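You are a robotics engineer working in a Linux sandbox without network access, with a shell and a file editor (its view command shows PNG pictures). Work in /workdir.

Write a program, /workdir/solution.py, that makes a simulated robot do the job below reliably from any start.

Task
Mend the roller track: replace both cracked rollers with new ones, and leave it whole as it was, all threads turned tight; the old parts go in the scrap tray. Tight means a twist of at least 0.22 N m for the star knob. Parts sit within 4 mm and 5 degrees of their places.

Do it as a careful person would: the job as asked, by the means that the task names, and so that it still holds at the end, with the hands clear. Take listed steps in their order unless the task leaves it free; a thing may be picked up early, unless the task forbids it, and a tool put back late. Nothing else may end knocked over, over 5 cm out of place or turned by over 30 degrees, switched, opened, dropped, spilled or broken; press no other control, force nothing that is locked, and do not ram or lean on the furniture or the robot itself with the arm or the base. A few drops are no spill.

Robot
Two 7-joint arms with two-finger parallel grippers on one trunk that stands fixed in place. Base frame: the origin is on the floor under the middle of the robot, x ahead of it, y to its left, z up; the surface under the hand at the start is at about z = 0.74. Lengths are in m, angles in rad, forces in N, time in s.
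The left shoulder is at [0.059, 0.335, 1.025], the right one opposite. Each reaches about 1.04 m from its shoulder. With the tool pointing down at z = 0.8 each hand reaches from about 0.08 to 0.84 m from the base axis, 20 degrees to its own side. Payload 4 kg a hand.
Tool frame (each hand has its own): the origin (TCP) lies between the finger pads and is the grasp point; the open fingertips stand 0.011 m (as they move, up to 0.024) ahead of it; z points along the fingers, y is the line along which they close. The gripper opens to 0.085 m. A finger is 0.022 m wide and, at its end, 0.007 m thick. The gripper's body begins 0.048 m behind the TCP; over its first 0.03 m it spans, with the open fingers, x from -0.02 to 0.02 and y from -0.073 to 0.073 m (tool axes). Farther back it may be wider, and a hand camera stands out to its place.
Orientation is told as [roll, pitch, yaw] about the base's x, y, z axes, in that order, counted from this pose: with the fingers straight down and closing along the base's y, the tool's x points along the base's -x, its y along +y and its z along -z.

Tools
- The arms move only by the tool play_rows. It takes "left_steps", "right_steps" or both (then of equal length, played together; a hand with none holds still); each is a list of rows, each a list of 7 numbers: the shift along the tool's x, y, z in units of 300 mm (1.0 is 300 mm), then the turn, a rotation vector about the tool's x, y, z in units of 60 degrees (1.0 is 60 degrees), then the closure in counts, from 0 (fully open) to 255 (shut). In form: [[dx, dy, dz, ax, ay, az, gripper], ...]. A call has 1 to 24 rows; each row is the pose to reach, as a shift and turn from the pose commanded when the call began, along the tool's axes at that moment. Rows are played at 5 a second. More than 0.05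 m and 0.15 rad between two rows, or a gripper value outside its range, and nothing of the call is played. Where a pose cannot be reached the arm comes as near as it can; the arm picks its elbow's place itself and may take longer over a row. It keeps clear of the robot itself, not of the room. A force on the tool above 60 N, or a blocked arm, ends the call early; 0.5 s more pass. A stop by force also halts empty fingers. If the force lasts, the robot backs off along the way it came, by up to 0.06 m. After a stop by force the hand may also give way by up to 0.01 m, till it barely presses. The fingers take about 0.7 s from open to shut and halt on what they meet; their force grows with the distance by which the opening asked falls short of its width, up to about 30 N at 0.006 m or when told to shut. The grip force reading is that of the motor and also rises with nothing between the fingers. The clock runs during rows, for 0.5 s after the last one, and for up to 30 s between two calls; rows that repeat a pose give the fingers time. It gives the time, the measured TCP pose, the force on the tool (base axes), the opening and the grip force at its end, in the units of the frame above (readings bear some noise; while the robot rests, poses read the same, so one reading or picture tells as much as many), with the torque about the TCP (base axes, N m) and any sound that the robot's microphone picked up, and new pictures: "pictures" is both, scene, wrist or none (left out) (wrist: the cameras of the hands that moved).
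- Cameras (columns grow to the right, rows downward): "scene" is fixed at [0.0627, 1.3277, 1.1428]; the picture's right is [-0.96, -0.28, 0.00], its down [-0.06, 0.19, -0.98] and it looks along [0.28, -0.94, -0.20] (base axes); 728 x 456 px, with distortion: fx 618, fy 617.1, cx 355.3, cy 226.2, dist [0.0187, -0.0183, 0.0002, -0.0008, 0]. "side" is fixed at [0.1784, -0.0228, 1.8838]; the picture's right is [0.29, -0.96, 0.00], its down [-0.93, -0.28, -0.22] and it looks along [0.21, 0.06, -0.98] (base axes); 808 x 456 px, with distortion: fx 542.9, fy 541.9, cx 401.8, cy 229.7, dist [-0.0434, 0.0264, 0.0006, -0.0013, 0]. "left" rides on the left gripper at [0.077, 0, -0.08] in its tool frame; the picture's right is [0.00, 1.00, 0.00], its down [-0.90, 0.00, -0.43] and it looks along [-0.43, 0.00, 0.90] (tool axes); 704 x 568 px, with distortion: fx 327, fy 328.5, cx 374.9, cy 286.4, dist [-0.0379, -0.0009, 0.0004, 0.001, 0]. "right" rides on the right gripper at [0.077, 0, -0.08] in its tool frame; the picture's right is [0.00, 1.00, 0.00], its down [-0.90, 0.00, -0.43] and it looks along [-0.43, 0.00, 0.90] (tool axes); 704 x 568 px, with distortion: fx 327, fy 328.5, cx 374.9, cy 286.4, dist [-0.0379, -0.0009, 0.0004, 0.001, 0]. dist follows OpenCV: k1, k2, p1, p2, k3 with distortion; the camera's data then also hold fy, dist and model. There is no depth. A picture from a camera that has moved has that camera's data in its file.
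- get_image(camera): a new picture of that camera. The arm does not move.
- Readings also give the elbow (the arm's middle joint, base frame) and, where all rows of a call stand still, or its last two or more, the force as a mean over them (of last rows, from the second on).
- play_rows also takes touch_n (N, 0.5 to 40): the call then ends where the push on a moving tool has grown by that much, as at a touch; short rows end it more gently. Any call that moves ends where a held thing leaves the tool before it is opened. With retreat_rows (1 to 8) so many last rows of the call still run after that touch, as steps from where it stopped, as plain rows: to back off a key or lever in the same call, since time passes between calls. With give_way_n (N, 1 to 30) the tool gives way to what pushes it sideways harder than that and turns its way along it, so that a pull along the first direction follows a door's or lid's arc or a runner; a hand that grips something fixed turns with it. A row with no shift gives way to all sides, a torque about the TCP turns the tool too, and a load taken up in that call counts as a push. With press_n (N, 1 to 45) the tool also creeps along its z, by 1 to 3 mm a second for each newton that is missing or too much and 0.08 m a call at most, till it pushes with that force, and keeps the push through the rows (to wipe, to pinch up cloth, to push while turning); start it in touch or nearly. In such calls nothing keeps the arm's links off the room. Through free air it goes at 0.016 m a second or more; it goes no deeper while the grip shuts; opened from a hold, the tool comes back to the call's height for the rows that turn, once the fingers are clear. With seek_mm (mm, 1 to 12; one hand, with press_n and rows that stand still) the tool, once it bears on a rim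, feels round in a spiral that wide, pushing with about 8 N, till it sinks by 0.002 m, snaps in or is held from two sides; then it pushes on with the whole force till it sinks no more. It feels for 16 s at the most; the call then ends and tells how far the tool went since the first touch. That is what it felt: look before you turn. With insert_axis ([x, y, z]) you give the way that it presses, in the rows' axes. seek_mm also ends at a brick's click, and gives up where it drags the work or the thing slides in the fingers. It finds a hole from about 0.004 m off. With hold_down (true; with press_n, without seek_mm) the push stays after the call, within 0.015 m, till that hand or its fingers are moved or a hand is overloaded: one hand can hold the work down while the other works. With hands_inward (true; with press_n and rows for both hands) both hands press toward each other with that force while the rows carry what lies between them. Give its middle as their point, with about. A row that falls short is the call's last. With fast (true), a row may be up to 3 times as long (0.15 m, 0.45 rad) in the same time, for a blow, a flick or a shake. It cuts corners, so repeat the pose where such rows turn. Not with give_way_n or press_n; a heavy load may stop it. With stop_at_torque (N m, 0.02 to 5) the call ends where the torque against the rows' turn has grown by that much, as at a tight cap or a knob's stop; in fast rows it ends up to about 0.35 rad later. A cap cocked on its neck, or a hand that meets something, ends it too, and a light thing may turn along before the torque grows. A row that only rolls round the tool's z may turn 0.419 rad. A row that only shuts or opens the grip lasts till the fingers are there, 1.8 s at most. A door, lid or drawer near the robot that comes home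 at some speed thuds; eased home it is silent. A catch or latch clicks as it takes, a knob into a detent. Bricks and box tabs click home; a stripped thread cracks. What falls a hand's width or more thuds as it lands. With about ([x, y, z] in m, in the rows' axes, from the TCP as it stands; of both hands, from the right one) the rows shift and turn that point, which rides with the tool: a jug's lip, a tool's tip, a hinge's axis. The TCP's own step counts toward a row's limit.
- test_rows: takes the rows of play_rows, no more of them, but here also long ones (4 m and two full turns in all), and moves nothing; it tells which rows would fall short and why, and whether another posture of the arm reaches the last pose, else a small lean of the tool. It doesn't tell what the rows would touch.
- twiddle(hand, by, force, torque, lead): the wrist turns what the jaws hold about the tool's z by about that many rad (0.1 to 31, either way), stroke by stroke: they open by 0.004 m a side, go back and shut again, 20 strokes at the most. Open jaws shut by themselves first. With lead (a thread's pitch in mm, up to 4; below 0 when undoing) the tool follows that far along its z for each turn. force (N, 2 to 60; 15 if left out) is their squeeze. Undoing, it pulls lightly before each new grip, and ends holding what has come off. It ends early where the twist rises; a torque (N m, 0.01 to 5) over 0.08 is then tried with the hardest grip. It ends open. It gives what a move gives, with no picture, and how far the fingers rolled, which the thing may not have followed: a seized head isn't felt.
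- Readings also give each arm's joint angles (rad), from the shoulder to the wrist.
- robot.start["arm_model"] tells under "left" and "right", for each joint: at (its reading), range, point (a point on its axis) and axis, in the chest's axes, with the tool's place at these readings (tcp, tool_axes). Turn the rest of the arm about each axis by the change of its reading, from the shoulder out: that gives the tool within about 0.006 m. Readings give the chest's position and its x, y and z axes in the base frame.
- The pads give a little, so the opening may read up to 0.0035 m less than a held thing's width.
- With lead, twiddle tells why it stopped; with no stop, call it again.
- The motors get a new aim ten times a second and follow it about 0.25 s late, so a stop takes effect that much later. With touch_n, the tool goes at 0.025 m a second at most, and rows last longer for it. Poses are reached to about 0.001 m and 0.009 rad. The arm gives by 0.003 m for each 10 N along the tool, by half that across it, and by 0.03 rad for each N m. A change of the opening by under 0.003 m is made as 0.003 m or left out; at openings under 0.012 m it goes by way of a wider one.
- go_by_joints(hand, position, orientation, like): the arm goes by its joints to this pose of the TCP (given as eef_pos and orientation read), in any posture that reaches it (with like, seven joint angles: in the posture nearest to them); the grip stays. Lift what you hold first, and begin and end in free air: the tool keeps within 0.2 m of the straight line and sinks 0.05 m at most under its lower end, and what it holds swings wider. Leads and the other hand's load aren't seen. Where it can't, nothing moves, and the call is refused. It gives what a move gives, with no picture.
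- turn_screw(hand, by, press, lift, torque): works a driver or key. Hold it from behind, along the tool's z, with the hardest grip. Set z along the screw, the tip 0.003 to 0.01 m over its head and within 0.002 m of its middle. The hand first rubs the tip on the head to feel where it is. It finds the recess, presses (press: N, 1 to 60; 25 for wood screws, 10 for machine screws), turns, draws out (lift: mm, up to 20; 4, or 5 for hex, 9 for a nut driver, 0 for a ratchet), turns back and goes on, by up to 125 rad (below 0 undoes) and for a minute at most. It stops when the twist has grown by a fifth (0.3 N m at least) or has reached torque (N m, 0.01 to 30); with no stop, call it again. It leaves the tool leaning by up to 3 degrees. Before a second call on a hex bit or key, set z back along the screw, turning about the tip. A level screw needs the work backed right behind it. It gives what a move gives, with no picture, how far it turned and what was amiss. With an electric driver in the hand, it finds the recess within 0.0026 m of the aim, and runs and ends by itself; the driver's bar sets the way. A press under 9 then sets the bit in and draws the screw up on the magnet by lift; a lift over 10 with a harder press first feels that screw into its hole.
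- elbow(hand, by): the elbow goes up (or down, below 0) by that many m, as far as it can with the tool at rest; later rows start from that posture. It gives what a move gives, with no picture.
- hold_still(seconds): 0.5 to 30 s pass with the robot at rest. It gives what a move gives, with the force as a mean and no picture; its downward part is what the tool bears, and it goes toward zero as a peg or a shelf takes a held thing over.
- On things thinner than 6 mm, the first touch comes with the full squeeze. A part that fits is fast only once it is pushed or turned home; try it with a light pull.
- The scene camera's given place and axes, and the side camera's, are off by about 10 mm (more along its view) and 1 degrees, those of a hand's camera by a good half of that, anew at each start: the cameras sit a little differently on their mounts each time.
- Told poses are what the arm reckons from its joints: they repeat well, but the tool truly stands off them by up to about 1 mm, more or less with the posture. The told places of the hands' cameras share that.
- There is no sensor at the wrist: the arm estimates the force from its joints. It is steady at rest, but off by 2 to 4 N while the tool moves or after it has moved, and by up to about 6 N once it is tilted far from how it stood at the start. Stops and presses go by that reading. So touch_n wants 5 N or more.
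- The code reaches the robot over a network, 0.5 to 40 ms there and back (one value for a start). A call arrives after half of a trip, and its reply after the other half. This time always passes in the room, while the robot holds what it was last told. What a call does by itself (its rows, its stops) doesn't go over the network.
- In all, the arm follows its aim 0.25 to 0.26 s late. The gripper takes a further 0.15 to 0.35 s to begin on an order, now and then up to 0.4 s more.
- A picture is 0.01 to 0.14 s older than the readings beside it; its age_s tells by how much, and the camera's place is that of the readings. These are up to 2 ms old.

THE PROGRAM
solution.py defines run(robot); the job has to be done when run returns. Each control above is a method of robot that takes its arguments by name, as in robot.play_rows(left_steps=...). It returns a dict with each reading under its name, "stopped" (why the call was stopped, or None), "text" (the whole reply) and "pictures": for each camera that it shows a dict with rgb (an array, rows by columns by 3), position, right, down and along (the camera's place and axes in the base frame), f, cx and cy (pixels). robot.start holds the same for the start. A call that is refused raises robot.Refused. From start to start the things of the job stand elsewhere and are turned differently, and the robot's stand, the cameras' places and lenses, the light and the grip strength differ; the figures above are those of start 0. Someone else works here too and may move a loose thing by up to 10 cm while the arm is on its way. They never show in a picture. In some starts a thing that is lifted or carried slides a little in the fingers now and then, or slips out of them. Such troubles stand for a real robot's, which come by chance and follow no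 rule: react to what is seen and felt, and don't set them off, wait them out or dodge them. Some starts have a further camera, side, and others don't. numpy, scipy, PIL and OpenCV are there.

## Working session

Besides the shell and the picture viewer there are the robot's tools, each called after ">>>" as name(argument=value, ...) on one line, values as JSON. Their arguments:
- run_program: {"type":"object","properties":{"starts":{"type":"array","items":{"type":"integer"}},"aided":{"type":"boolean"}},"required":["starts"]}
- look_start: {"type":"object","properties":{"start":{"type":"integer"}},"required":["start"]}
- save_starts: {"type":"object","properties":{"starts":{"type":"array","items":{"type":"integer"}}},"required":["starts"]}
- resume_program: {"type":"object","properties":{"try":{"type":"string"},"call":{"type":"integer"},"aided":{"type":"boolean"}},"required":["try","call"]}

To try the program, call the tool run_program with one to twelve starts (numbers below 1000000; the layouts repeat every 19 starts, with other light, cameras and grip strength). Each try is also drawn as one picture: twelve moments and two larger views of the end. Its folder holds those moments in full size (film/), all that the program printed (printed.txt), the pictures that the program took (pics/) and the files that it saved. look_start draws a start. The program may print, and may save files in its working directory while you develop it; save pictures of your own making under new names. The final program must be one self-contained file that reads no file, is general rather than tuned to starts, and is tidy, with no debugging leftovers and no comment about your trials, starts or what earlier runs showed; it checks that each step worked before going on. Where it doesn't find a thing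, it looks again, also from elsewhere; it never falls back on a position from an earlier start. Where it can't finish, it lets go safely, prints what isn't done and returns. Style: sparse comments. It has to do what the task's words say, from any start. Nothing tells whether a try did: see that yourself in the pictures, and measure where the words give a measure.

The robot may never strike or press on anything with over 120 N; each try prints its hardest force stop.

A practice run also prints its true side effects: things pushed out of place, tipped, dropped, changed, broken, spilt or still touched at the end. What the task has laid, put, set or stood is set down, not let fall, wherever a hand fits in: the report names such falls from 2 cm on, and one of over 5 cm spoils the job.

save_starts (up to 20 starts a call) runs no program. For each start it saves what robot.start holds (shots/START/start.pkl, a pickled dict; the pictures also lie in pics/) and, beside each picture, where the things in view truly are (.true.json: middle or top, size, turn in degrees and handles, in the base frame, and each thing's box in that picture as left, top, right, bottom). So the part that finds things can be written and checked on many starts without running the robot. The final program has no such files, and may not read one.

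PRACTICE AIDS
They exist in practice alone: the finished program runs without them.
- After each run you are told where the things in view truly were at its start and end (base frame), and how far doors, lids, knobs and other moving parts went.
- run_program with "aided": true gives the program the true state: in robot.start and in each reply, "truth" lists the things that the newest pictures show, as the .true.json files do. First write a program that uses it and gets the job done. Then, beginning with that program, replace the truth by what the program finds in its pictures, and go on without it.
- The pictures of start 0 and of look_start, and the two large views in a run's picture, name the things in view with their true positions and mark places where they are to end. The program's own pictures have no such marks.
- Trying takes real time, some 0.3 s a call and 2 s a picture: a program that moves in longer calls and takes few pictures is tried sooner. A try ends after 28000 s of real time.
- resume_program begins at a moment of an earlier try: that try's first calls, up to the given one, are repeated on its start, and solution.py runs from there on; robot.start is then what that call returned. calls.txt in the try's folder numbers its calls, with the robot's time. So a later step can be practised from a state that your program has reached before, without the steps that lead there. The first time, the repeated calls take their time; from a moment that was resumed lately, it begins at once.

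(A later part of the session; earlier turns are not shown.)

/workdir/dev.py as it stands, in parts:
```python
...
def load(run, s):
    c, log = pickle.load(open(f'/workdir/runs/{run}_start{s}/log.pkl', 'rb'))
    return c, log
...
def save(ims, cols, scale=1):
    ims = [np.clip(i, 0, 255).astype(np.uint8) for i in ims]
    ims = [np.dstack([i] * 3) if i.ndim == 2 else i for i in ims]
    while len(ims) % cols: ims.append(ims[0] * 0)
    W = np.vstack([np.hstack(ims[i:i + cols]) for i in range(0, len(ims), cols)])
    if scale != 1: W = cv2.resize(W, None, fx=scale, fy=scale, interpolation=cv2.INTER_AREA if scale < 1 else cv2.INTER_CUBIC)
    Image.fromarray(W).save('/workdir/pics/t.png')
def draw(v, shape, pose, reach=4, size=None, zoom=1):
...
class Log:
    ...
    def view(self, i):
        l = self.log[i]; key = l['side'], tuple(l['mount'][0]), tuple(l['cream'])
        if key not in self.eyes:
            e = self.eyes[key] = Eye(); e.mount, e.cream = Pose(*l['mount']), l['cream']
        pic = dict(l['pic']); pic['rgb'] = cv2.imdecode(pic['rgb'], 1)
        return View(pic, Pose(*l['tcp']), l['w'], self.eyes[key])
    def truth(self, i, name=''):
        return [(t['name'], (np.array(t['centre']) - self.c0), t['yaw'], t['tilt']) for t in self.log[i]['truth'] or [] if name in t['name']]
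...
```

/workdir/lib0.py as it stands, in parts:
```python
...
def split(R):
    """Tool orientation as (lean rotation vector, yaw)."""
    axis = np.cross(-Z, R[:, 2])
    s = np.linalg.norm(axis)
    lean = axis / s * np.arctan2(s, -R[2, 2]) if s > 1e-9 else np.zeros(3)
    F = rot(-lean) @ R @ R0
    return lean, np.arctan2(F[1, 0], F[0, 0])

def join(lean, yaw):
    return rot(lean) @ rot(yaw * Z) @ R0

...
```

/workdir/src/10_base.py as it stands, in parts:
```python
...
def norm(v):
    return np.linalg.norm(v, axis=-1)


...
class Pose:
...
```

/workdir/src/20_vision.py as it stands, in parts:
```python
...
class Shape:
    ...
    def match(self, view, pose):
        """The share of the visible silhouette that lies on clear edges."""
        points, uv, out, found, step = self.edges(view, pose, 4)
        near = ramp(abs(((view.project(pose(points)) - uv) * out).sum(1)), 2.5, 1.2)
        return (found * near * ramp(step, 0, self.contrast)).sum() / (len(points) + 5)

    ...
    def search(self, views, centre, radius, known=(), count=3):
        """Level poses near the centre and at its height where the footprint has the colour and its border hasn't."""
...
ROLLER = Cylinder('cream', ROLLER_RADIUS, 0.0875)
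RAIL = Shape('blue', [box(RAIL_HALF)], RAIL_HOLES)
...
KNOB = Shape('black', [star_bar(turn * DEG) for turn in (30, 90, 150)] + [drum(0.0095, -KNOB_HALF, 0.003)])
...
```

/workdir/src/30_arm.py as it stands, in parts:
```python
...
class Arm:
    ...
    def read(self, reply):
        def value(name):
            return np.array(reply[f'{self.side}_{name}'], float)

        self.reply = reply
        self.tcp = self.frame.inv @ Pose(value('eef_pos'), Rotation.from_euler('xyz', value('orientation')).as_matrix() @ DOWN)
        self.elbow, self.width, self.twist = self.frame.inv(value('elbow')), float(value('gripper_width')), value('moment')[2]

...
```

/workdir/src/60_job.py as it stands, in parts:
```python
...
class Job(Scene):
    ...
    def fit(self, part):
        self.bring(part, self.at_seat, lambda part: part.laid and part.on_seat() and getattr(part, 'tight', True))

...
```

>>> run_program(starts=[21,22,23,24,26,31,32,16,20,25], aided=true)

```text
start 21: the program ran to its end; ended at 40 s after 26 calls; force stops 0; side effects: none; picture: runs/017_start21/film.png
truly, at the start (base frame, m): roller middle [0.395, 0.16, 0.782], turned -90.0 degrees; roller middle [0.438, 0.429, 0.758], turned -40.0 degrees; roller middle [0.395, 0.056, 0.782], turned -90.0 degrees; roller middle [0.395, 0.004, 0.782], turned -90.0 degrees; roller middle [0.436, 0.237, 0.755], turned 83.0 degrees; roller middle [0.395, -0.1, 0.782], turned -90.0 degrees; guide rail middle [0.295, 0.03, 0.805], turned -90.0 degrees; guide rail middle [0.495, 0.03, 0.805], turned -90.0 degrees; star knob middle [0.295, 0.03, 0.832], turned -90.0 degrees; star knob middle [0.495, 0.03, 0.832], turned -90.0 degrees; cracked roller middle [0.395, 0.108, 0.782], turned -90.0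 degrees; cracked roller middle [0.395, -0.048, 0.782], turned -90.0 degrees; track scrap top [0.395, -0.28, 0.744], turned -90.0 degrees; roller cradle middle [0.456, 0.318, 0.756], turned -93.0 degrees; leaflet middle [0.679, -0.032, 0.873], turned -99.0 degrees; scrap tray middle [0.395, -0.28, 0.757], turned -90.0 degrees
truly, at the end (base frame, m): roller middle [0.395, 0.16, 0.782], turned -90.0 degrees; roller middle [0.438, 0.429, 0.758], turned -40.0 degrees; roller middle [0.395, 0.056, 0.782], turned -90.0 degrees; roller middle [0.395, 0.004, 0.782], turned -90.0 degrees; roller middle [0.436, 0.237, 0.755], turned 83.0 degrees; roller middle [0.395, -0.1, 0.782], turned -90.0 degrees; guide rail middle [0.295, 0.03, 0.805], turned -90.0 degrees; guide rail middle [0.495, 0.03, 0.805], turned -90.0 degrees; star knob middle [0.295, 0.03, 0.832], turned -90.0 degrees; star knob middle [0.495, 0.03, 0.832], turned -90.0 degrees; cracked roller middle [0.395, 0.108, 0.782], turned -90.0 degrees; cracked roller middle [0.395, -0.048, 0.782], turned -90.0 degrees; track scrap top [0.395, -0.28, 0.744], turned -90.0 degrees; scrap tray middle [0.395, -0.28, 0.757], turned -90.0 degrees; roller cradle middle [0.456, 0.318, 0.756], turned -93.0 degrees
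Stopped: the hand did not get there. Not done: find the parts; take the knobs off; take the rails off; put the cracked rollers in the scrap tray; fit the new rollers; put the rails back; turn the knobs tight.

start 22: the program ran to its end; ended at 1565 s after 1270 calls; force stops 0; side effects: none; picture: runs/017_start22/film.png
truly, at the start (base frame, m): roller middle [0.545, 0.16, 0.782], turned -90.0 degrees; roller middle [0.613, 0.415, 0.755], turned 90.0 degrees; roller middle [0.545, 0.056, 0.782], turned -90.0 degrees; roller middle [0.545, 0.004, 0.782], turned -90.0 degrees; roller middle [0.691, 0.176, 0.755], turned -177.0 degrees; roller middle [0.545, -0.1, 0.782], turned -90.0 degrees; guide rail middle [0.445, 0.03, 0.805], turned -90.0 degrees; guide rail middle [0.645, 0.03, 0.805], turned -90.0 degrees; star knob middle [0.445, 0.03, 0.832], turned -90.0 degrees; star knob middle [0.645, 0.03, 0.832], turned -90.0 degrees; cracked roller middle [0.545, 0.108, 0.782], turned -90.0 degrees; cracked roller middle [0.545, -0.048, 0.782], turned -90.0 degrees; track scrap top [0.545, -0.28, 0.744], turned -90.0 degrees; scrap tray middle [0.545, -0.28, 0.757], turned -90.0 degrees; roller cradle middle [0.545, 0.33, 0.756], turned -90.0 degrees
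truly, at the end (base frame, m): roller middle [0.545, 0.16, 0.782], turned -90.0 degrees; roller middle [0.545, -0.048, 0.782], turned 90.0 degrees; roller middle [0.545, 0.056, 0.782], turned -90.0 degrees; roller middle [0.545, 0.004, 0.782], turned -90.0 degrees; roller middle [0.542, 0.108, 0.782], turned 90.0 degrees; roller middle [0.545, -0.1, 0.782], turned -90.0 degrees; guide rail middle [0.445, 0.03, 0.808], turned -90.0 degrees; guide rail middle [0.65, -0.43, 0.753], turned -165.0 degrees; star knob middle [0.43, -0.409, 0.754], turned -120.0 degrees; star knob middle [0.43, 0.451, 0.754], turned 150.0 degrees; cracked roller middle [0.545, -0.256, 0.759], turned -90.0 degrees; cracked roller middle [0.545, -0.304, 0.759], turned -90.0 degrees; track scrap top [0.545, -0.28, 0.744], turned -90.0 degrees; scrap tray middle [0.545, -0.28, 0.757], turned -90.0 degrees; roller cradle middle [0.545, 0.33, 0.756], turned -90.0 degrees
Stopped: the rail could not be placed. Not done: put the rails back; turn the knobs tight.

start 23: the program ran to its end; ended at 1205 s after 753 calls; force stops 0; side effects: none; picture: runs/017_start23/film.png
truly, at the start (base frame, m): roller middle [0.545, 0.16, 0.782], turned -90.0 degrees; roller middle [0.58, 0.264, 0.755], turned -86.0 degrees; roller middle [0.545, 0.056, 0.782], turned -90.0 degrees; roller middle [0.545, 0.004, 0.782], turned -90.0 degrees; roller middle [0.651, 0.49, 0.757], turned -67.0 degrees; roller middle [0.545, -0.1, 0.782], turned -90.0 degrees; guide rail middle [0.445, 0.03, 0.805], turned -90.0 degrees; guide rail middle [0.645, 0.03, 0.805], turned -90.0 degrees; star knob middle [0.445, 0.03, 0.832], turned -90.0 degrees; star knob middle [0.645, 0.03, 0.832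], turned -90.0 degrees; cracked roller middle [0.545, 0.108, 0.782], turned -90.0 degrees; cracked roller middle [0.545, -0.048, 0.782], turned -90.0 degrees; track scrap top [0.545, -0.28, 0.744], turned -90.0 degrees; scrap tray middle [0.545, -0.28, 0.757], turned -90.0 degrees; roller cradle middle [0.619, 0.371, 0.756], turned -112.0 degrees; leaflet middle [0.872, -0.019, 0.873], turned -87.0 degrees
truly, at the end (base frame, m): roller middle [0.545, 0.16, 0.782], turned -90.0 degrees; roller middle [0.545, 0.108, 0.782], turned -90.0 degrees; roller middle [0.545, 0.056, 0.782], turned -90.0 degrees; roller middle [0.545, 0.004, 0.782], turned -90.0 degrees; roller middle [0.545, -0.048, 0.782], turned -90.0 degrees; roller middle [0.545, -0.1, 0.782], turned -90.0 degrees; guide rail middle [0.445, 0.031, 0.805], turned -90.0 degrees; guide rail middle [0.645, 0.031, 0.805], turned -90.0 degrees; star knob middle [0.445, 0.03, 0.832], turned 72.0 degrees; star knob middle [0.645, 0.03, 0.832], turned -99.0 degrees; cracked roller middle [0.546, -0.256, 0.759], turned -90.0 degrees; cracked roller middle [0.546, -0.304, 0.759], turned -90.0 degrees; track scrap top [0.545, -0.28, 0.744], turned -90.0 degrees; scrap tray middle [0.545, -0.28, 0.757], turned -90.0 degrees; roller cradle middle [0.619, 0.371, 0.756], turned -112.0 degrees

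start 24: the program ran to its end; ended at 1202 s after 751 calls; force stops 0; side effects: none; picture: runs/017_start24/film.png
truly, at the start (base frame, m): roller middle [0.545, 0.06, 0.782], turned -90.0 degrees; roller middle [0.536, 0.351, 0.758], turned -114.0 degrees; roller middle [0.545, -0.044, 0.782], turned -90.0 degrees; roller middle [0.545, -0.096, 0.782], turned -90.0 degrees; roller middle [0.575, 0.214, 0.766], turned -66.0 degrees; roller middle [0.545, -0.2, 0.782], turned -90.0 degrees; guide rail middle [0.445, -0.07, 0.805], turned -90.0 degrees; guide rail middle [0.645, -0.07, 0.805], turned -90.0 degrees; star knob middle [0.445, -0.07, 0.832], turned -90.0 degrees; star knob middle [0.645, -0.07, 0.832], turned -90.0 degrees; cracked roller middle [0.545, 0.008, 0.782], turned -90.0 degrees; cracked roller middle [0.545, -0.148, 0.782], turned -90.0 degrees; track scrap top [0.545, -0.38, 0.744], turned -90.0 degrees; scrap tray middle [0.545, -0.38, 0.757], turned -90.0 degrees; roller cradle middle [0.562, 0.243, 0.756], turned -66.0 degrees
truly, at the end (base frame, m): roller middle [0.545, 0.06, 0.782], turned -90.0 degrees; roller middle [0.545, 0.008, 0.782], turned -90.0 degrees; roller middle [0.545, -0.044, 0.782], turned -90.0 degrees; roller middle [0.545, -0.096, 0.782], turned -90.0 degrees; roller middle [0.545, -0.148, 0.782], turned -90.0 degrees; roller middle [0.545, -0.2, 0.782], turned -90.0 degrees; guide rail middle [0.445, -0.07, 0.805], turned -90.0 degrees; guide rail middle [0.645, -0.069, 0.805], turned -90.0 degrees; star knob middle [0.445, -0.07, 0.832], turned -108.0 degrees; star knob middle [0.645, -0.07, 0.832], turned 123.0 degrees; cracked roller middle [0.546, -0.355, 0.759], turned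 -90.0 degrees; cracked roller middle [0.545, -0.405, 0.759], turned -90.0 degrees; track scrap top [0.545, -0.38, 0.744], turned -90.0 degrees; scrap tray middle [0.545, -0.38, 0.757], turned -90.0 degrees; roller cradle middle [0.562, 0.243, 0.756], turned -66.0 degrees

start 26: the program ran to its end; ended at 1229 s after 777 calls; force stops 0; side effects: none; picture: runs/017_start26/film.png
truly, at the start (base frame, m): roller middle [0.395, 0.11, 0.782], turned -90.0 degrees; roller middle [0.437, 0.385, 0.758], turned 173.0 degrees; roller middle [0.395, 0.006, 0.782], turned -90.0 degrees; roller middle [0.395, -0.046, 0.782], turned -90.0 degrees; roller middle [0.388, 0.243, 0.766], turned -108.0 degrees; roller middle [0.395, -0.15, 0.782], turned -90.0 degrees; guide rail middle [0.295, -0.02, 0.805], turned -90.0 degrees; guide rail middle [0.495, -0.02, 0.805], turned -90.0 degrees; star knob middle [0.295, -0.02, 0.832], turned -90.0 degrees; star knob middle [0.495, -0.02, 0.832], turned -90.0 degrees; cracked roller middle [0.395, 0.058, 0.782], turned -90.0 degrees; cracked roller middle [0.395, -0.098, 0.782], turned -90.0 degrees; track scrap top [0.395, -0.33, 0.744], turned -90.0 degrees; leaflet middle [0.678, -0.114, 0.873], turned -82.0 degrees; roller cradle middle [0.398, 0.273, 0.756], turned -108.0 degrees; scrap tray middle [0.395, -0.33, 0.757], turned -90.0 degrees
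truly, at the end (base frame, m): roller middle [0.395, 0.11, 0.782], turned -90.0 degrees; roller middle [0.395, 0.058, 0.782], turned 90.0 degrees; roller middle [0.395, 0.006, 0.782], turned -90.0 degrees; roller middle [0.395, -0.046, 0.782], turned -90.0 degrees; roller middle [0.395, -0.098, 0.782], turned -90.0 degrees; roller middle [0.395, -0.15, 0.782], turned -90.0 degrees; guide rail middle [0.295, -0.021, 0.805], turned -90.0 degrees; guide rail middle [0.495, -0.02, 0.805], turned -90.0 degrees; star knob middle [0.295, -0.02, 0.832], turned 95.0 degrees; star knob middle [0.495, -0.02, 0.832], turned -106.0 degrees; cracked roller middle [0.406, -0.306, 0.759], turned -90.0 degrees; cracked roller middle [0.407, -0.356, 0.759], turned -90.0 degrees; track scrap top [0.395, -0.33, 0.744], turned -90.0 degrees; scrap tray middle [0.395, -0.33, 0.757], turned -90.0 degrees; roller cradle middle [0.398, 0.273, 0.756], turned -108.0 degrees

start 31: the program ran to its end; ended at 1253 s after 781 calls; force stops 0; side effects: none; picture: runs/017_start31/film.png
truly, at the start (base frame, m): roller middle [0.495, 0.21, 0.782], turned -90.0 degrees; roller middle [0.477, 0.503, 0.755], turned -81.0 degrees; roller middle [0.495, 0.106, 0.782], turned -90.0 degrees; roller middle [0.495, 0.054, 0.782], turned -90.0 degrees; roller middle [0.544, 0.3, 0.766], turned -78.0 degrees; roller middle [0.495, -0.05, 0.782], turned -90.0 degrees; guide rail middle [0.395, 0.08, 0.805], turned -90.0 degrees; guide rail middle [0.595, 0.08, 0.805], turned -90.0 degrees; star knob middle [0.395, 0.08, 0.832], turned -90.0 degrees; star knob middle [0.595, 0.08, 0.832], turned -90.0 degrees; cracked roller middle [0.495, 0.158, 0.782], turned -90.0 degrees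; cracked roller middle [0.495, 0.002, 0.782], turned -90.0 degrees; track scrap top [0.495, -0.23, 0.744], turned -90.0 degrees; roller cradle middle [0.537, 0.332, 0.756], turned -78.0 degrees; scrap tray middle [0.495, -0.23, 0.757], turned -90.0 degrees; leaflet middle [0.826, 0.165, 0.873], turned -90.0 degrees
truly, at the end (base frame, m): roller middle [0.495, 0.21, 0.782], turned -90.0 degrees; roller middle [0.495, 0.158, 0.782], turned -90.0 degrees; roller middle [0.495, 0.106, 0.782], turned -90.0 degrees; roller middle [0.495, 0.054, 0.782], turned -90.0 degrees; roller middle [0.495, 0.002, 0.782], turned -90.0 degrees; roller middle [0.495, -0.05, 0.782], turned -90.0 degrees; guide rail middle [0.395, 0.08, 0.805], turned -90.0 degrees; guide rail middle [0.595, 0.081, 0.805], turned -90.0 degrees; star knob middle [0.395, 0.08, 0.832], turned 86.0 degrees; star knob middle [0.595, 0.08, 0.832], turned 77.0 degrees; cracked roller middle [0.495, -0.253, 0.759], turned -90.0 degrees; cracked roller middle [0.495, -0.205, 0.759], turned -90.0 degrees; track scrap top [0.495, -0.23, 0.744], turned -90.0 degrees; scrap tray middle [0.495, -0.23, 0.757], turned -90.0 degrees; roller cradle middle [0.537, 0.332, 0.756], turned -78.0 degrees

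start 32: the program ran to its end; ended at 1222 s after 759 calls; force stops 0; side effects: none; picture: runs/017_start32/film.png
truly, at the start (base frame, m): roller middle [0.495, 0.16, 0.782], turned -90.0 degrees; roller middle [0.389, 0.406, 0.755], turned 58.0 degrees; roller middle [0.495, 0.056, 0.782], turned -90.0 degrees; roller middle [0.495, 0.004, 0.782], turned -90.0 degrees; roller middle [0.422, 0.257, 0.766], turned -93.0 degrees; roller middle [0.495, -0.1, 0.782], turned -90.0 degrees; guide rail middle [0.395, 0.03, 0.805], turned -90.0 degrees; guide rail middle [0.595, 0.03, 0.805], turned -90.0 degrees; star knob middle [0.395, 0.03, 0.832], turned -90.0 degrees; star knob middle [0.595, 0.03, 0.832], turned -90.0 degrees; cracked roller middle [0.495, 0.108, 0.782], turned -90.0 degrees; cracked roller middle [0.495, -0.048, 0.782], turned -90.0 degrees; track scrap top [0.495, -0.28, 0.744], turned -90.0 degrees; roller cradle middle [0.424, 0.289, 0.756], turned -93.0 degrees; scrap tray middle [0.495, -0.28, 0.757], turned -90.0 degrees
truly, at the end (base frame, m): roller middle [0.495, 0.16, 0.782], turned -90.0 degrees; roller middle [0.495, 0.108, 0.782], turned 90.0 degrees; roller middle [0.495, 0.056, 0.782], turned -90.0 degrees; roller middle [0.495, 0.004, 0.782], turned -90.0 degrees; roller middle [0.496, -0.048, 0.782], turned -90.0 degrees; roller middle [0.495, -0.1, 0.782], turned -90.0 degrees; guide rail middle [0.395, 0.03, 0.805], turned -90.0 degrees; guide rail middle [0.595, 0.03, 0.805], turned -90.0 degrees; star knob middle [0.395, 0.03, 0.832], turned 87.0 degrees; star knob middle [0.595, 0.03, 0.832], turned 137.0 degrees; cracked roller middle [0.496, -0.256, 0.759], turned -90.0 degrees; cracked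 roller middle [0.495, -0.305, 0.759], turned -90.0 degrees; track scrap top [0.495, -0.28, 0.744], turned -90.0 degrees; scrap tray middle [0.495, -0.28, 0.757], turned -90.0 degrees; roller cradle middle [0.424, 0.289, 0.756], turned -93.0 degrees

start 16: the program ran to its end; ended at 1578 s after 982 calls; force stops 0; side effects: none; picture: runs/017_start16/film.png
truly, at the start (base frame, m): roller middle [0.645, 0.16, 0.782], turned -90.0 degrees; roller middle [0.643, 0.333, 0.76], turned 8.0 degrees; roller middle [0.645, 0.056, 0.782], turned -90.0 degrees; roller middle [0.645, 0.004, 0.782], turned -90.0 degrees; roller middle [0.785, 0.238, 0.755], turned 179.0 degrees; roller middle [0.645, -0.1, 0.782], turned -90.0 degrees; guide rail middle [0.545, 0.03, 0.805], turned -90.0 degrees; guide rail middle [0.745, 0.03, 0.805], turned -90.0 degrees; star knob middle [0.545, 0.03, 0.832], turned -90.0 degrees; star knob middle [0.745, 0.03, 0.832], turned -90.0 degrees; cracked roller middle [0.645, 0.108, 0.782], turned -90.0 degrees; cracked roller middle [0.645, -0.048, 0.782], turned -90.0 degrees; track scrap top [0.645, -0.28, 0.744], turned -90.0 degrees; roller cradle middle [0.615, 0.33, 0.756], turned -88.0 degrees; scrap tray middle [0.645, -0.28, 0.757], turned -90.0 degrees
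truly, at the end (base frame, m): roller middle [0.645, 0.16, 0.782], turned -90.0 degrees; roller middle [0.645, -0.048, 0.782], turned 90.0 degrees; roller middle [0.645, 0.056, 0.782], turned -90.0 degrees; roller middle [0.645, 0.004, 0.782], turned -90.0 degrees; roller middle [0.645, 0.109, 0.782], turned -90.0 degrees; roller middle [0.645, -0.1, 0.782], turned -90.0 degrees; guide rail middle [0.545, 0.031, 0.805], turned -90.0 degrees; guide rail middle [0.746, 0.03, 0.805], turned -90.0 degrees; star knob middle [0.545, 0.03, 0.832], turned 76.0 degrees; star knob middle [0.745, 0.03, 0.832], turned -83.0 degrees; cracked roller middle [0.645, -0.303, 0.759], turned -90.0 degrees; cracked roller middle [0.645, -0.255, 0.759], turned -90.0 degrees; track scrap top [0.645, -0.28, 0.744], turned -90.0 degrees; roller cradle middle [0.615, 0.33, 0.756], turned -88.0 degrees; scrap tray middle [0.645, -0.28, 0.757], turned -90.0 degrees

start 20: the program ran to its end; ended at 1234 s after 788 calls; force stops 0; side effects: none; picture: runs/017_start20/film.png
truly, at the start (base frame, m): roller middle [0.395, 0.11, 0.782], turned -90.0 degrees; roller middle [0.39, 0.407, 0.755], turned 56.0 degrees; roller middle [0.395, 0.006, 0.782], turned -90.0 degrees; roller middle [0.395, -0.046, 0.782], turned -90.0 degrees; roller middle [0.376, 0.246, 0.766], turned -91.0 degrees; roller middle [0.395, -0.15, 0.782], turned -90.0 degrees; guide rail middle [0.295, -0.02, 0.805], turned -90.0 degrees; guide rail middle [0.495, -0.02, 0.805], turned -90.0 degrees; star knob middle [0.295, -0.02, 0.832], turned -90.0 degrees; star knob middle [0.495, -0.02, 0.832], turned -90.0 degrees; cracked roller middle [0.395, 0.058, 0.782], turned -90.0 degrees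; cracked roller middle [0.395, -0.098, 0.782], turned -90.0 degrees; track scrap top [0.395, -0.33, 0.744], turned -90.0 degrees; roller cradle middle [0.377, 0.278, 0.756], turned -91.0 degrees; scrap tray middle [0.395, -0.33, 0.757], turned -90.0 degrees; leaflet middle [0.721, -0.104, 0.873], turned -80.0 degrees
truly, at the end (base frame, m): roller middle [0.395, 0.11, 0.782], turned -90.0 degrees; roller middle [0.395, 0.058, 0.782], turned 90.0 degrees; roller middle [0.395, 0.006, 0.782], turned -90.0 degrees; roller middle [0.395, -0.046, 0.782], turned -90.0 degrees; roller middle [0.395, -0.098, 0.782], turned -90.0 degrees; roller middle [0.395, -0.15, 0.782], turned -90.0 degrees; guide rail middle [0.295, -0.02, 0.805], turned -90.0 degrees; guide rail middle [0.495, -0.019, 0.805], turned -90.0 degrees; star knob middle [0.295, -0.02, 0.832], turned 92.0 degrees; star knob middle [0.495, -0.02, 0.832], turned 81.0 degrees; cracked roller middle [0.407, -0.305, 0.759], turned -90.0 degrees; cracked roller middle [0.408, -0.355, 0.759], turned -90.0 degrees; track scrap top [0.395, -0.33, 0.744], turned -90.0 degrees; scrap tray middle [0.395, -0.33, 0.757], turned -90.0 degrees; roller cradle middle [0.377, 0.278, 0.756], turned -91.0 degrees

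start 25: the program ran to its end; ended at 1185 s after 768 calls; force stops 0; side effects: none; picture: runs/017_start25/film.png
truly, at the start (base frame, m): roller middle [0.495, 0.11, 0.782], turned -90.0 degrees; roller middle [0.565, 0.404, 0.758], turned -33.0 degrees; roller middle [0.495, 0.006, 0.782], turned -90.0 degrees; roller middle [0.495, -0.046, 0.782], turned -90.0 degrees; roller middle [0.477, 0.179, 0.755], turned -86.0 degrees; roller middle [0.495, -0.15, 0.782], turned -90.0 degrees; guide rail middle [0.395, -0.02, 0.805], turned -90.0 degrees; guide rail middle [0.595, -0.02, 0.805], turned -90.0 degrees; star knob middle [0.395, -0.02, 0.832], turned -90.0 degrees; star knob middle [0.595, -0.02, 0.832], turned -90.0 degrees; cracked roller middle [0.495, 0.058, 0.782], turned -90.0 degrees; cracked roller middle [0.495, -0.098, 0.782], turned -90.0 degrees; track scrap top [0.495, -0.33, 0.744], turned -90.0 degrees; roller cradle middle [0.526, 0.302, 0.756], turned -92.0 degrees; scrap tray middle [0.495, -0.33, 0.757], turned -90.0 degrees; leaflet middle [0.815, 0.053, 0.873], turned -79.0 degrees
truly, at the end (base frame, m): roller middle [0.495, 0.11, 0.782], turned -90.0 degrees; roller middle [0.495, 0.058, 0.782], turned -90.0 degrees; roller middle [0.495, 0.006, 0.782], turned -90.0 degrees; roller middle [0.495, -0.046, 0.782], turned -90.0 degrees; roller middle [0.494, -0.097, 0.782], turned -90.0 degrees; roller middle [0.495, -0.15, 0.782], turned -90.0 degrees; guide rail middle [0.394, -0.02, 0.805], turned -90.0 degrees; guide rail middle [0.595, -0.02, 0.805], turned -90.0 degrees; star knob middle [0.395, -0.02, 0.832], turned 81.0 degrees; star knob middle [0.595, -0.02, 0.832], turned -109.0 degrees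; cracked roller middle [0.495, -0.305, 0.759], turned -90.0 degrees; cracked roller middle [0.496, -0.355, 0.759], turned -90.0 degrees; track scrap top [0.495, -0.33, 0.744], turned -90.0 degrees; scrap tray middle [0.495, -0.33, 0.757], turned -90.0 degrees; roller cradle middle [0.526, 0.302, 0.756], turned -92.0 degrees
```

```bash
cd /workdir && cat > notes.py <<'EOF'
import sys,glob,re
for d in sorted(glob.glob(f'/workdir/runs/{sys.argv[1]}_start*')):
    if len(sys.argv)>2 and d.split('start')[-1] not in sys.argv[2:]: continue
    L=open(d+'/log.txt').read().split('\n'); print('==',d.split('/')[-1], 'carries',sum(' carry ' in l for l in L), 'false stops', sum('turn_tight -> False' in l for l in L), L[-2][:60])
    started=False; n=0
    for l in L:
        started|='bring' in l
        m=re.search(r'marks \[(.*?)\]',l); e=re.search(r'err \[(.*?)\]',l); c=re.search(r'contact (\S+)',l)
        show='!!!' in l or ('stop ' in l and 'torque grew' not in l) or 'feel_in' in l or ('candidates' in l and started) or 'hand_over' in l or 'drag' in l or 'lay_aside' in l or 'Traceback' in l or 'Stopped' in l or ('fixture' in l and 'False' in l)
        show|=bool(m and min(map(float,m[1].split(',')))<0.62) or bool(e and max(abs(float(x)) for x in e[1].split())>2.6) or bool(c and abs(float(c[1]))>1.8)
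        if show:
            n+=1
            if n<=int(__import__('os').environ.get('N',14)): print('  ',re.sub(r' +',' ',l)[:230])
EOF
python3 notes.py 017
```

```text
== 017_start16 carries 12 false stops 0  1578  END 1466 s real
    479 contact 2.1 hold [-5.4 0.1 11.5] off [ 0.7 -0.3 2.1]
    912 candidates -> [(0.75, [140, 208, 15], 0)]
    1246 candidates -> [(0.74, [-35, -200, 14], 0), (0.42, [-35, -200, 29], 177)]
    1283 contact 2.0 hold [-2.9 0. 11.3] off [-0.1 -0.1 2. ]
== 017_start20 carries 13 false stops 1  1234  END 1203 s real
    840 !!! take Retry it is not where it was seen picture 91
    848 candidates -> [(0.82, [286, -452, 14], 2), (0.61, [287, -452, 29], 177)]
== 017_start21 carries 0 false stops 0    38  END 32 s real
    29 stop left route out of reach at [ 0.026 -0.005 0.224] w 0.0853 post [0.53 1.57 2.08] q [ 3.06 -0.95 1.6 1.56 0.95 1.55 -2.07]
    31 stop left route out of reach at [ 0.035 -0.006 0.218] w 0.0853 post [0.54 1.58 2.21] q [ 3.06 -0.99 1.58 1.56 0.99 1.56 -2.2 ]
    33 stop left route out of reach at [ 0.041 -0.006 0.215] w 0.0853 post [0.54 1.51 2.21] q [ 3.06 -0.93 1.67 1.54 0.93 1.49 -2.2 ]
    33 !!! route Retry the hand did not get there picture 4
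   Stopped: the hand did not get there. Not done: find the parts; take the knobs off; take the rails off; put the cracked rollers in the scrap tray; fit the new rollers; put the rails back; turn the knobs tight.
== 017_start22 carries 31 false stops 0  1565  END 1536 s real
    117 candidates -> 
    680 candidates -> [(0.71, [146, 146, 15], 0)]
    763 contact 3.0 hold [ 0.3 0. 19.1] off [0.4 0.1 3. ]
    796 contact 3.2 hold [ 0. -0.3 13.1] off [ 0.4 -0.4 3.2]
    833 contact 3.1 hold [ 0.1 0.1 14.6] off [0.6 0.6 3.1]
    869 contact 3.8 hold [ 0.5 -0.2 13.5] off [ 0.3 -0.7 3.8]
    905 contact 3.4 hold [-0.2 0.2 14.4] off [ 0.2 -0.2 3.4]
    942 contact 3.3 hold [-0.5 -0.2 13.8] off [ 0.1 -0.3 3.3]
    978 contact 3.4 hold [ 0.1 0.2 14.1] off [-0. -0.3 3.4]
    1015 contact 3.2 hold [-0.8 -0.2 13.4] off [-0.1 0.5 3.2]
    1049 contact 3.0 hold [ 0.1 0.2 13.8] off [0.1 0.8 3. ]
    1084 contact 3.0 hold [ 0.3 -0. 14. ] off [ 0.3 -0.5 3. ]
    1120 contact 3.3 hold [-0.6 -0. 14.4] off [-0.4 0.4 3.3]
    1156 contact 3.4 hold [-0.2 0.2 14.6] off [ 0.8 -0.3 3.4]
== 017_start23 carries 12 false stops 0  1205  END 1153 s real
    116 candidates -> [(0.33, [70, -49, 69], 70)]
    1049 contact 2.4 hold [ 0.5 0.1 14.1] off [-0. -0.7 2.4]
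    1062 stop left feel_in star knob stopped in row 2 (left hand): it sank and bears again, or is held from two sides; the comm at [ 0.1 -0. 0.114] w 0.0352 post [0.67 1.35 2. ] q [ 0.67 1.04 0.57 0.86 -0.49 1.35 -1.98]
    1063 feel_in -> 0.0051
== 017_start24 carries 12 false stops 0  1202  END 1146 s real
    277 candidates -> 
    277 located <star knob [ 45 -200 15] yaw -119.1 tilt 0.5> marks [0.83, 0.58] err [1.2 0.5 0.6] true yaw 60.0 tilt 0 picture 30
    1018 candidates -> 
    1018 located <star knob [ 45 -200 15] yaw -119.1 tilt 0.5> marks [0.58, 0.78] err [1.2 0.2 0.6] true yaw 60.0 tilt 0 picture 96
    1193 candidates -> [(0.74, [100, 0, 92], 1), (0.31, [-11, -42, 73], 128)]
== 017_start25 carries 12 false stops 0  1185  END 1142 s real
    751 candidates -> [(0.77, [63, -576, 13], 0)]
    756 drag <rail [ 73 -576 14] yaw 0.6 tilt 0.3>
    776 candidates -> [(0.97, [74, -544, 13], 0), (0.31, [110, -543, 41], 90)]
== 017_start26 carries 12 false stops 1  1228  END 1171 s real
    117 candidates -> [(0.31, [99, -4, 88], 7)]
    276 candidates -> [(0.75, [-100, 0, 92], 1)]
== 017_start31 carries 12 false stops 1  1253  END 1203 s real
    123 candidates -> 
    821 contact 21.9 hold [-0.6 -0.2 14.3] off [ 0. 0.3 21.9]
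    840 feel_in -> 0.0235
    890 contact 2.0 hold [ 0.7 0. 14.5] off [0.5 0.9 2. ]
    899 stop right feel_in star knob stopped in row 2 (right hand): it sank and bears again, or is held from two sides; the com at [-0.099 -0. 0.114] w 0.0353 post [0.55 1. 1.95] q [ 0.7 0.74 -0.32 1.46 0.26 0.99 1.97]
    900 feel_in -> 0.0051
    1041 candidates -> [(0.75, [-100, 0, 91], 2)]
== 017_start32 carries 12 false stops 0  1222  END 1148 s real
```

```bash
cd /workdir && sed -n '/bring <new roller/,$p' runs/017_start22/log.txt | head -24 | cut -c1-200; head -30 runs/017_start21/calls.txt; python3 -c "
import pickle
s=pickle.load(open('shots/0/start.pkl','rb')); print(s['arm_model']['left']); print(s.keys())"; grep -h "candidates -> $" -A1 runs/017_start{22,31}/log.txt | head
```

```text
  626  bring <new roller [ 68 385  15] yaw 0.3 tilt 0.2>  
  635    located <new roller [ 68 384  15] yaw 0.2 tilt 0.1> marks [0.96, 0.96] err [ 0.1 -0.6 -0.2] true yaw 90.0 tilt 0 picture 66
  635    carry <new roller [ 68 384  15] yaw 0.2 tilt 0.1> left w 0.0292 off [ 0.  0. -5.] lean 0/0 to [ 0.   -0.08  0.04] final True
  650      held 0.0292 err [ 0.2 -0.5 -0.2] true yaw 90.0 tilt 0
  666      contact 0.3 hold [ 0.4 -0.1 17.8] off [0.4 0.1 0.3]
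  673    located <new roller [  0 -78  43] yaw 179.8 tilt 0.1> marks [0.96, 0.97] err [0.1 0.1 0.6] true yaw 90.0 tilt 0 picture 70
  673  bring <new roller [146 145  15] yaw -87.3 tilt 0.1>  
  680    candidates -> [(0.71, [146, 146, 15], 0)]
  680    located <new roller [146 146  15] yaw -87.4 tilt 0.0> marks [0.68, 0.77] err [ 0.3 -0.4 -0.3] true yaw -177.0 tilt 0 picture 72
  680    carry <new roller [146 146  15] yaw -87.4 tilt 0.0> left w 0.0292 off [-29.   0.  -5.] lean 15/15 to [0.   0.08 0.04] final True
  699      held 0.0292 err [ 0.1 -0.3 -0.2] true yaw -177.0 tilt 0
  715      contact 0.3 hold [-26.    0.   24.9] off [-0.4 -0.4  0.5]
  723    located <new roller [-2 78 42] yaw -179.9 tilt 0.2> marks [0.97, 0.94] err [ 0.7 -0.3  0.1] true yaw 90.0 tilt 0 picture 76
  723  bring <rail [ 85 500  13] yaw -179.8 tilt 0.1>  
  731    located <rail [ 85 500  13] yaw -179.8 tilt 0.2> marks [0.91, 0.95] err [-0.7  0.1  0.5] true yaw 0.0 tilt 0 picture 78
  731    carry <rail [ 85 500  13] yaw -179.8 tilt 0.2> left w 0.021 off [ 0.  0. -9.] lean 0/0 to [-0.1   0.    0.06] final True
  746      held 0.0207 err [-0.7  0.   0.4] true yaw 0.0 tilt 0
  763      contact 3.0 hold [ 0.3  0.  19.1] off [0.4 0.1 3. ]
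  771    located <rail [-101    0   67] yaw 90.1 tilt 0.9> marks [0.91, 0.7] err [-0.8 -0.1 -0.6] true yaw -90.0 tilt 4 picture 82
  771    carry <rail [-101    0   67] yaw 90.1 tilt 0.9> left w 0.021 off [ 0.  0. -9.] lean 1/0 to [-0.1   0.    0.06] final True
  783      held 0.0212 err [-0.9 -0.  -0.9] true yaw -90.0 tilt 4
  796      contact 3.2 hold [ 0.  -0.3 13.1] off [ 0.4 -0.4  3.2]
  804    located <rail [-101    0   68] yaw 90.1 tilt 1.6> marks [0.93, 0.81] err [ 0.2 -0.   0.2] true yaw -90.0 tilt 2 picture 86
  804    carry <rail [-101    0   68] yaw 90.1 tilt 1.6> left w 0.021 off [ 0.  0. -9.] lean 2/0 to [-0.1   0.    0.06] final True
1 5.7 s play_rows
2 7.0 s play_rows
3 10.3 s play_rows
4 11.2 s elbow
5 11.9 s play_rows
6 11.9 s get_image
7 15.5 s play_rows
8 16.5 s elbow
9 17.3 s play_rows
10 17.3 s get_image
11 19.1 s play_rows
12 20.0 s elbow
13 20.8 s play_rows
14 20.8 s get_image
15 24.8 s play_rows
16 25.6 s elbow
17 26.3 s play_rows
18 26.4 s get_image
19 28.8 s play_rows
20 29.7 s elbow
21 30.8 s play_rows
22 31.8 s elbow
23 32.7 s play_rows
24 33.6 s elbow
25 37.7 s play_rows
26 40.1 s elbow
{'at': [-0.13579, 0.36914, -0.85888, 1.43676, 0.27855, 1.46241, 2.42217], 'range': [[-3.05433, 3.05433], [-2.19911, 2.19911], [-3.05433, 3.05433], [0.03491, 2.53073], [-3.05433, 3.05433], [-2.04204, 2.04204], [-3.05433, 3.05433]], 'point': [[0.06, 0.33, -0.1284], [0.0593, 0.3353, 0.0], [0.1336, 0.3519, 0.1962], [0.2049, 0.3575, 0.3942], [0.3568, 0.2162, 0.3732], [0.4359, 0.1466, 0.3617], [0.4357, 0.1466, 0.1942]], 'axis': [[0.0, 0.0, -1.0], [-0.1354, 0.9908, 0.0], [0.3574, 0.0488, 0.9327], [0.6112, 0.7428, -0.2731], [0.7476, -0.6552, -0.1089], [0.6591, 0.7521, 0.0001], [-0.0004, 0.0006, -1.0]], 'slides': [False, False, False, False, False, False, False], 'tcp':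 [0.4357, 0.1467, 0.0522], 'tool_axes': [[-1.0, 0.0001, 0.0004], [0.0001, 1.0, 0.0006], [-0.0004, 0.0006, -1.0]]}
dict_keys(['stopped', 'text', 'time_s', 'left_eef_pos', 'left_orientation', 'left_force', 'left_moment', 'left_gripper_width', 'left_grasp_force', 'left_joint angles', 'left_elbow', 'right_eef_pos', 'right_orientation', 'right_force', 'right_moment', 'right_gripper_width', 'right_grasp_force', 'right_joint angles', 'right_elbow', 'chest position', 'chest axes', 'pictures', 'arm_model'])
  117    candidates -> 
  117    located <star knob [100   0  92] yaw -29.8 tilt 1.5> marks [0.78, 0.73] err [ 0.2 -0.1 -0.4] true yaw -90.0 tilt 0 picture 26
--
  123    candidates -> 
  123    located <star knob [101   0  93] yaw 28.9 tilt 2.4> marks [0.72, 0.73] err [ 0.6 -0.1  0.5] true yaw -90.0 tilt 0 picture 26
```

```bash
cd /workdir && cat > t14.py <<'EOF'
exec(open('/workdir/dev.py').read())
L=Log('017',22)
for i in (72,73):
    l=L.log[i]; v=L.view(i); print(l['tag'])
    if l['hold']:
        hold=Pose(*l['hold']); pose=v.tcp@hold; print(hold.p*1000, pose.p*1000,[t[1]*1000 for t in L.truth(i,'roller') if norm(t[1]-pose.p)<.02])
        seen=ROLLER.fit([v],pose,np.array([0.004, 0.0003, 0.002, 0, 0.05, 0.002]),v.tcp.R); print(seen.p*1000,ROLLER.match(v,seen),ROLLER.match(v,pose))
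        save([draw(v,ROLLER,pose),draw(v,ROLLER,seen)],2)
# all in-hand fits vs truth
for s in (16,20,22,23,24,25,26,31,32):
    L=Log('017',s); out=[]
    for i,l in enumerate(L.log):
        if l['hold'] and l['tag'].startswith('lower') and len(out)<13:
            v=L.view(i); pose=v.tcp@Pose(*l['hold']); name=l['tag'].split()[-1]; sh={'roller':ROLLER,'rail':RAIL,'knob':KNOB}[name]
            seen=sh.fit([v],pose,np.array([0.004, 0.0003, 0.002, 0, 0.05, 0.002]),v.tcp.R)
            T=min(L.truth(i,name),key=lambda t:norm(t[1]-pose.p),default=None)
            if T: out.append(f"{name[:2]} {((pose.p-T[1])@v.tcp.R*1000)[::2].round(1)}>{((seen.p-T[1])@v.tcp.R*1000)[::2].round(1)} {sh.match(v,seen):.2f}")
    print(s,' | '.join(out))
EOF
python3 t14.py
```

```text
take new roller
lower new roller
[-28.98   0.    25.6 ] [-0.01 77.59 69.78] [array([ 1., 78., 69.])]
[ 3.05 77.55 69.65] 0.8853576989709498 0.8921708930143688
16 kn [2.9 0. ]>[ 1.2 -1.3] 0.88 | kn [0. 0.]>[ 1.1 -0. ] 0.89 | ra [-0.8 -0.4]>[-0.5 -0.5] 0.92 | ra [-1.3 -0.4]>[-0.8 -0.4] 0.85 | ro [-0.5 -0. ]>[-0.1 -0.3] 0.94 | ro [-0.5 -0.3]>[-0.7 -0.4] 0.91 | ro [-0.5 -0.9]>[-0.  -1.3] 0.85 | ro [-0.7 -0.3]>[ 0.3 -0.4] 0.89 | ra [-0.7  0.1]>[ 0.3 -0.1] 0.91 | ra [0.3 0.1]>[-0.8  1.1] 0.92 | kn [ 1.  -0.3]>[ 0.6 -0.2] 0.87 | kn [-0.2 -0.1]>[ 0.7 -1.7] 0.89
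20 kn [-0.9 -0.2]>[0.4 0.4] 0.89 | kn [-0.2 -0.6]>[ 1.1 -0.1] 0.89 | ra [-1.  -0.2]>[-1.  -0.8] 0.91 | ra [ 0.7 -1.2]>[ 0.1 -0.4] 0.94 | ro [-0.9  0. ]>[-1.1 -0.7] 0.94 | ro [-0.  -1.2]>[-0.2 -1.2] 0.95 | ro [0.4 0.9]>[-0.1  0.4] 0.89 | ro [ 0.4 -0.2]>[ 0.3 -0.1] 0.89 | ra [-0.3 -0.1]>[-0.7 -0.4] 0.92 | ra [-0.9 -0.5]>[-0.8 -0.7] 0.94 | kn [0.4 0.4]>[0.7 0.7] 0.84 | kn [ 0.3 -1. ]>[ 0.2 -0.2] 0.81
22 kn [-0.7 -0.4]>[ 0.9 -0.5] 0.89 | kn [ 0.6 -0.5]>[ 0.5 -0.5] 0.86 | ra [-0.6  0.2]>[-0.4 -0.2] 0.90 | ra [-0.9 -0.1]>[-0.8 -0.1] 0.95 | ro [ 0.6 -4. ]>[ 0.3 -1.1] 0.93 | ro [-0.2  0. ]>[-0.3 -1.1] 0.95 | ro [ 0.2 -0.2]>[ 0.6 -0.3] 0.95 | ro [-1.2 -0.5]>[ 1.8 -1.2] 0.89 | ra [-0.4 -5.2]>[-0.1 -0.2] 0.94 | ra [-0.3  1.1]>[-0.3  0. ] 0.90 | ra [-0.  -0.7]>[ 0.1 -0.2] 0.90 | ra [-1.   1.2]>[-0.5  0.6] 0.90 | ra [-0.5 -0.1]>[-0.7  0.1] 0.94
23 kn [-0.8 -3.1]>[ 0.4 -0.6] 0.89 | kn [-0.7 -0.3]>[ 0.2 -0.4] 0.85 | ra [-1.3  1.1]>[-2.   0.4] 0.85 | ra [-0.7 -0.3]>[-1.2  0.2] 0.94 | ro [-0.9 -0.3]>[-0.7 -0.4] 0.85 | ro [-0.4 -0.2]>[-0.8 -0.5] 0.91 | ro [ 0.8 -0.8]>[ 0.7 -0.8] 0.93 | ro [-0.5 -0.9]>[-0.1 -0.4] 0.93 | ra [ 1.  -0.5]>[0.6 0.1] 0.86 | ra [ 0.  -0.7]>[-0.9  0.4] 0.94 | kn [ 0.7 -0.4]>[0.7 0.7] 0.85 | kn [-0.1 -0.5]>[ 0.4 -0.2] 0.85
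24 kn [-1.8 -0.3]>[ 0.3 -0.6] 0.75 | kn [-0.7 -0.5]>[ 1.3 -0.6] 0.59 | ra [-1.6 -0.7]>[-1.   0.2] 0.90 | ra [-0.6 -0.6]>[-0.6 -0.1] 0.93 | ro [ 0.5 -0.2]>[ 0.4 -0.4] 0.94 | ro [-0.4  0.2]>[-0.3 -0.4] 0.94 | ro [ 0.6 -0.6]>[ 0.3 -0.4] 0.95 | ro [ 0.2 -0.8]>[ 0.2 -0.5] 0.92 | ra [-0.3 -0.1]>[-0.2  0.2] 0.91 | ra [0.1 0.1]>[-0.9  0.2] 0.94 | kn [-0.5 -0.5]>[0.4 0.4] 0.87 | kn [ 0.7 -0.4]>[-0.   0.2] 0.89
25 kn [-0.1  0.6]>[0.8 0.2] 0.88 | kn [-0.9 -0.6]>[ 0.6 -1. ] 0.71 | ra [-0.3  0.4]>[-1.3  0.4] 0.88 | ra [-0.1  0. ]>[-0.8  0.4] 0.88 | ro [0.2 0.3]>[-0.2 -0.2] 0.94 | ro [ 0.3 -0.2]>[-0.1 -0. ] 0.95 | ro [ 0.9 -0.7]>[ 0.7 -0.5] 0.94 | ro [ 0.3 -0.8]>[ 0.6 -0.7] 0.93 | ra [0.3 0.1]>[0.3 0.1] 0.91 | ra [ 0.2 -0.1]>[ 0.3 -0.7] 0.88 | kn [0.1 0.1]>[0.2 0.4] 0.86 | kn [ 0.7 -0.9]>[ 0.5 -0.3] 0.84
26 kn [-0.3 -0.6]>[ 0.5 -0.4] 0.90 | kn [ 0.9 -0.8]>[ 0.9 -0.4] 0.86 | ra [-0.5 -0.6]>[-0.7 -0.6] 0.91 | ra [-0.2 -0.1]>[-0.1  0. ] 0.94 | ro [-0.2 -1.6]>[ 0.1 -1.7] 0.95 | ro [ 0.9 -0.7]>[ 0.5 -1.4] 0.94 | ro [ 0.7 -0.1]>[ 0.6 -0.1] 0.94 | ro [-0.8  0.2]>[-0.1 -0.3] 0.93 | ra [0.2 0.4]>[-0.5  0.3] 0.92 | ra [ 0.2 -0.2]>[ 0.3 -0.7] 0.94 | kn [-0.3  0.5]>[-0.  1.] 0.87 | kn [-0.1 -0.2]>[-0.2  0.8] 0.79
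31 kn [ 0.7 -0.8]>[ 1.  -0.5] 0.89 | kn [1.7 0.1]>[ 1.8 -0.4] 0.88 | ra [-1.2  1.3]>[-1.1  0.6] 0.90 | ra [-0.7  0.1]>[-0.8  0.3] 0.93 | ro [ 1. -0.]>[ 0.5 -0. ] 0.94 | ro [0.4 0.4]>[ 0.5 -0.3] 0.94 | ro [ 0.5 -0.2]>[ 0.6 -0.2] 0.93 | ro [ 0.2 -0.7]>[ 0.3 -0.6] 0.93 | ra [ 0.4 -0. ]>[-0.2  0.4] 0.90 | ra [-0.7 -0.4]>[-1.3 -0.2] 0.91 | kn [0.2 0.2]>[0.9 0.8] 0.84 | kn [-0.3 -1. ]>[-0.2 -0.3] 0.86
32 kn [ 0.2 -3.1]>[ 1.5 -0.9] 0.82 | kn [ 0.3 -6. ]>[ 2.2 -1.5] 0.80 | ra [0.1 0.6]>[ 0.9 -0.1] 0.94 | ra [-0.1  0.1]>[-1.  -0.2] 0.81 | ro [-1.4 -0.6]>[-0.7 -0.7] 0.88 | ro [-1.8 -1.1]>[-1.4 -1.4] 0.88 | ro [-0.4 -0.1]>[-0.4 -0.5] 0.95 | ro [ 0.2 -0.8]>[ 0.3 -0. ] 0.92 | ra [-1.3 -0. ]>[-0.6  0.7] 0.84 | ra [-0.3 -0.6]>[-0.  -0.1] 0.94 | kn [0.4 0.4]>[0.6 0.9] 0.86 | kn [-0.6 -0.1]>[0.3 0. ] 0.83
```

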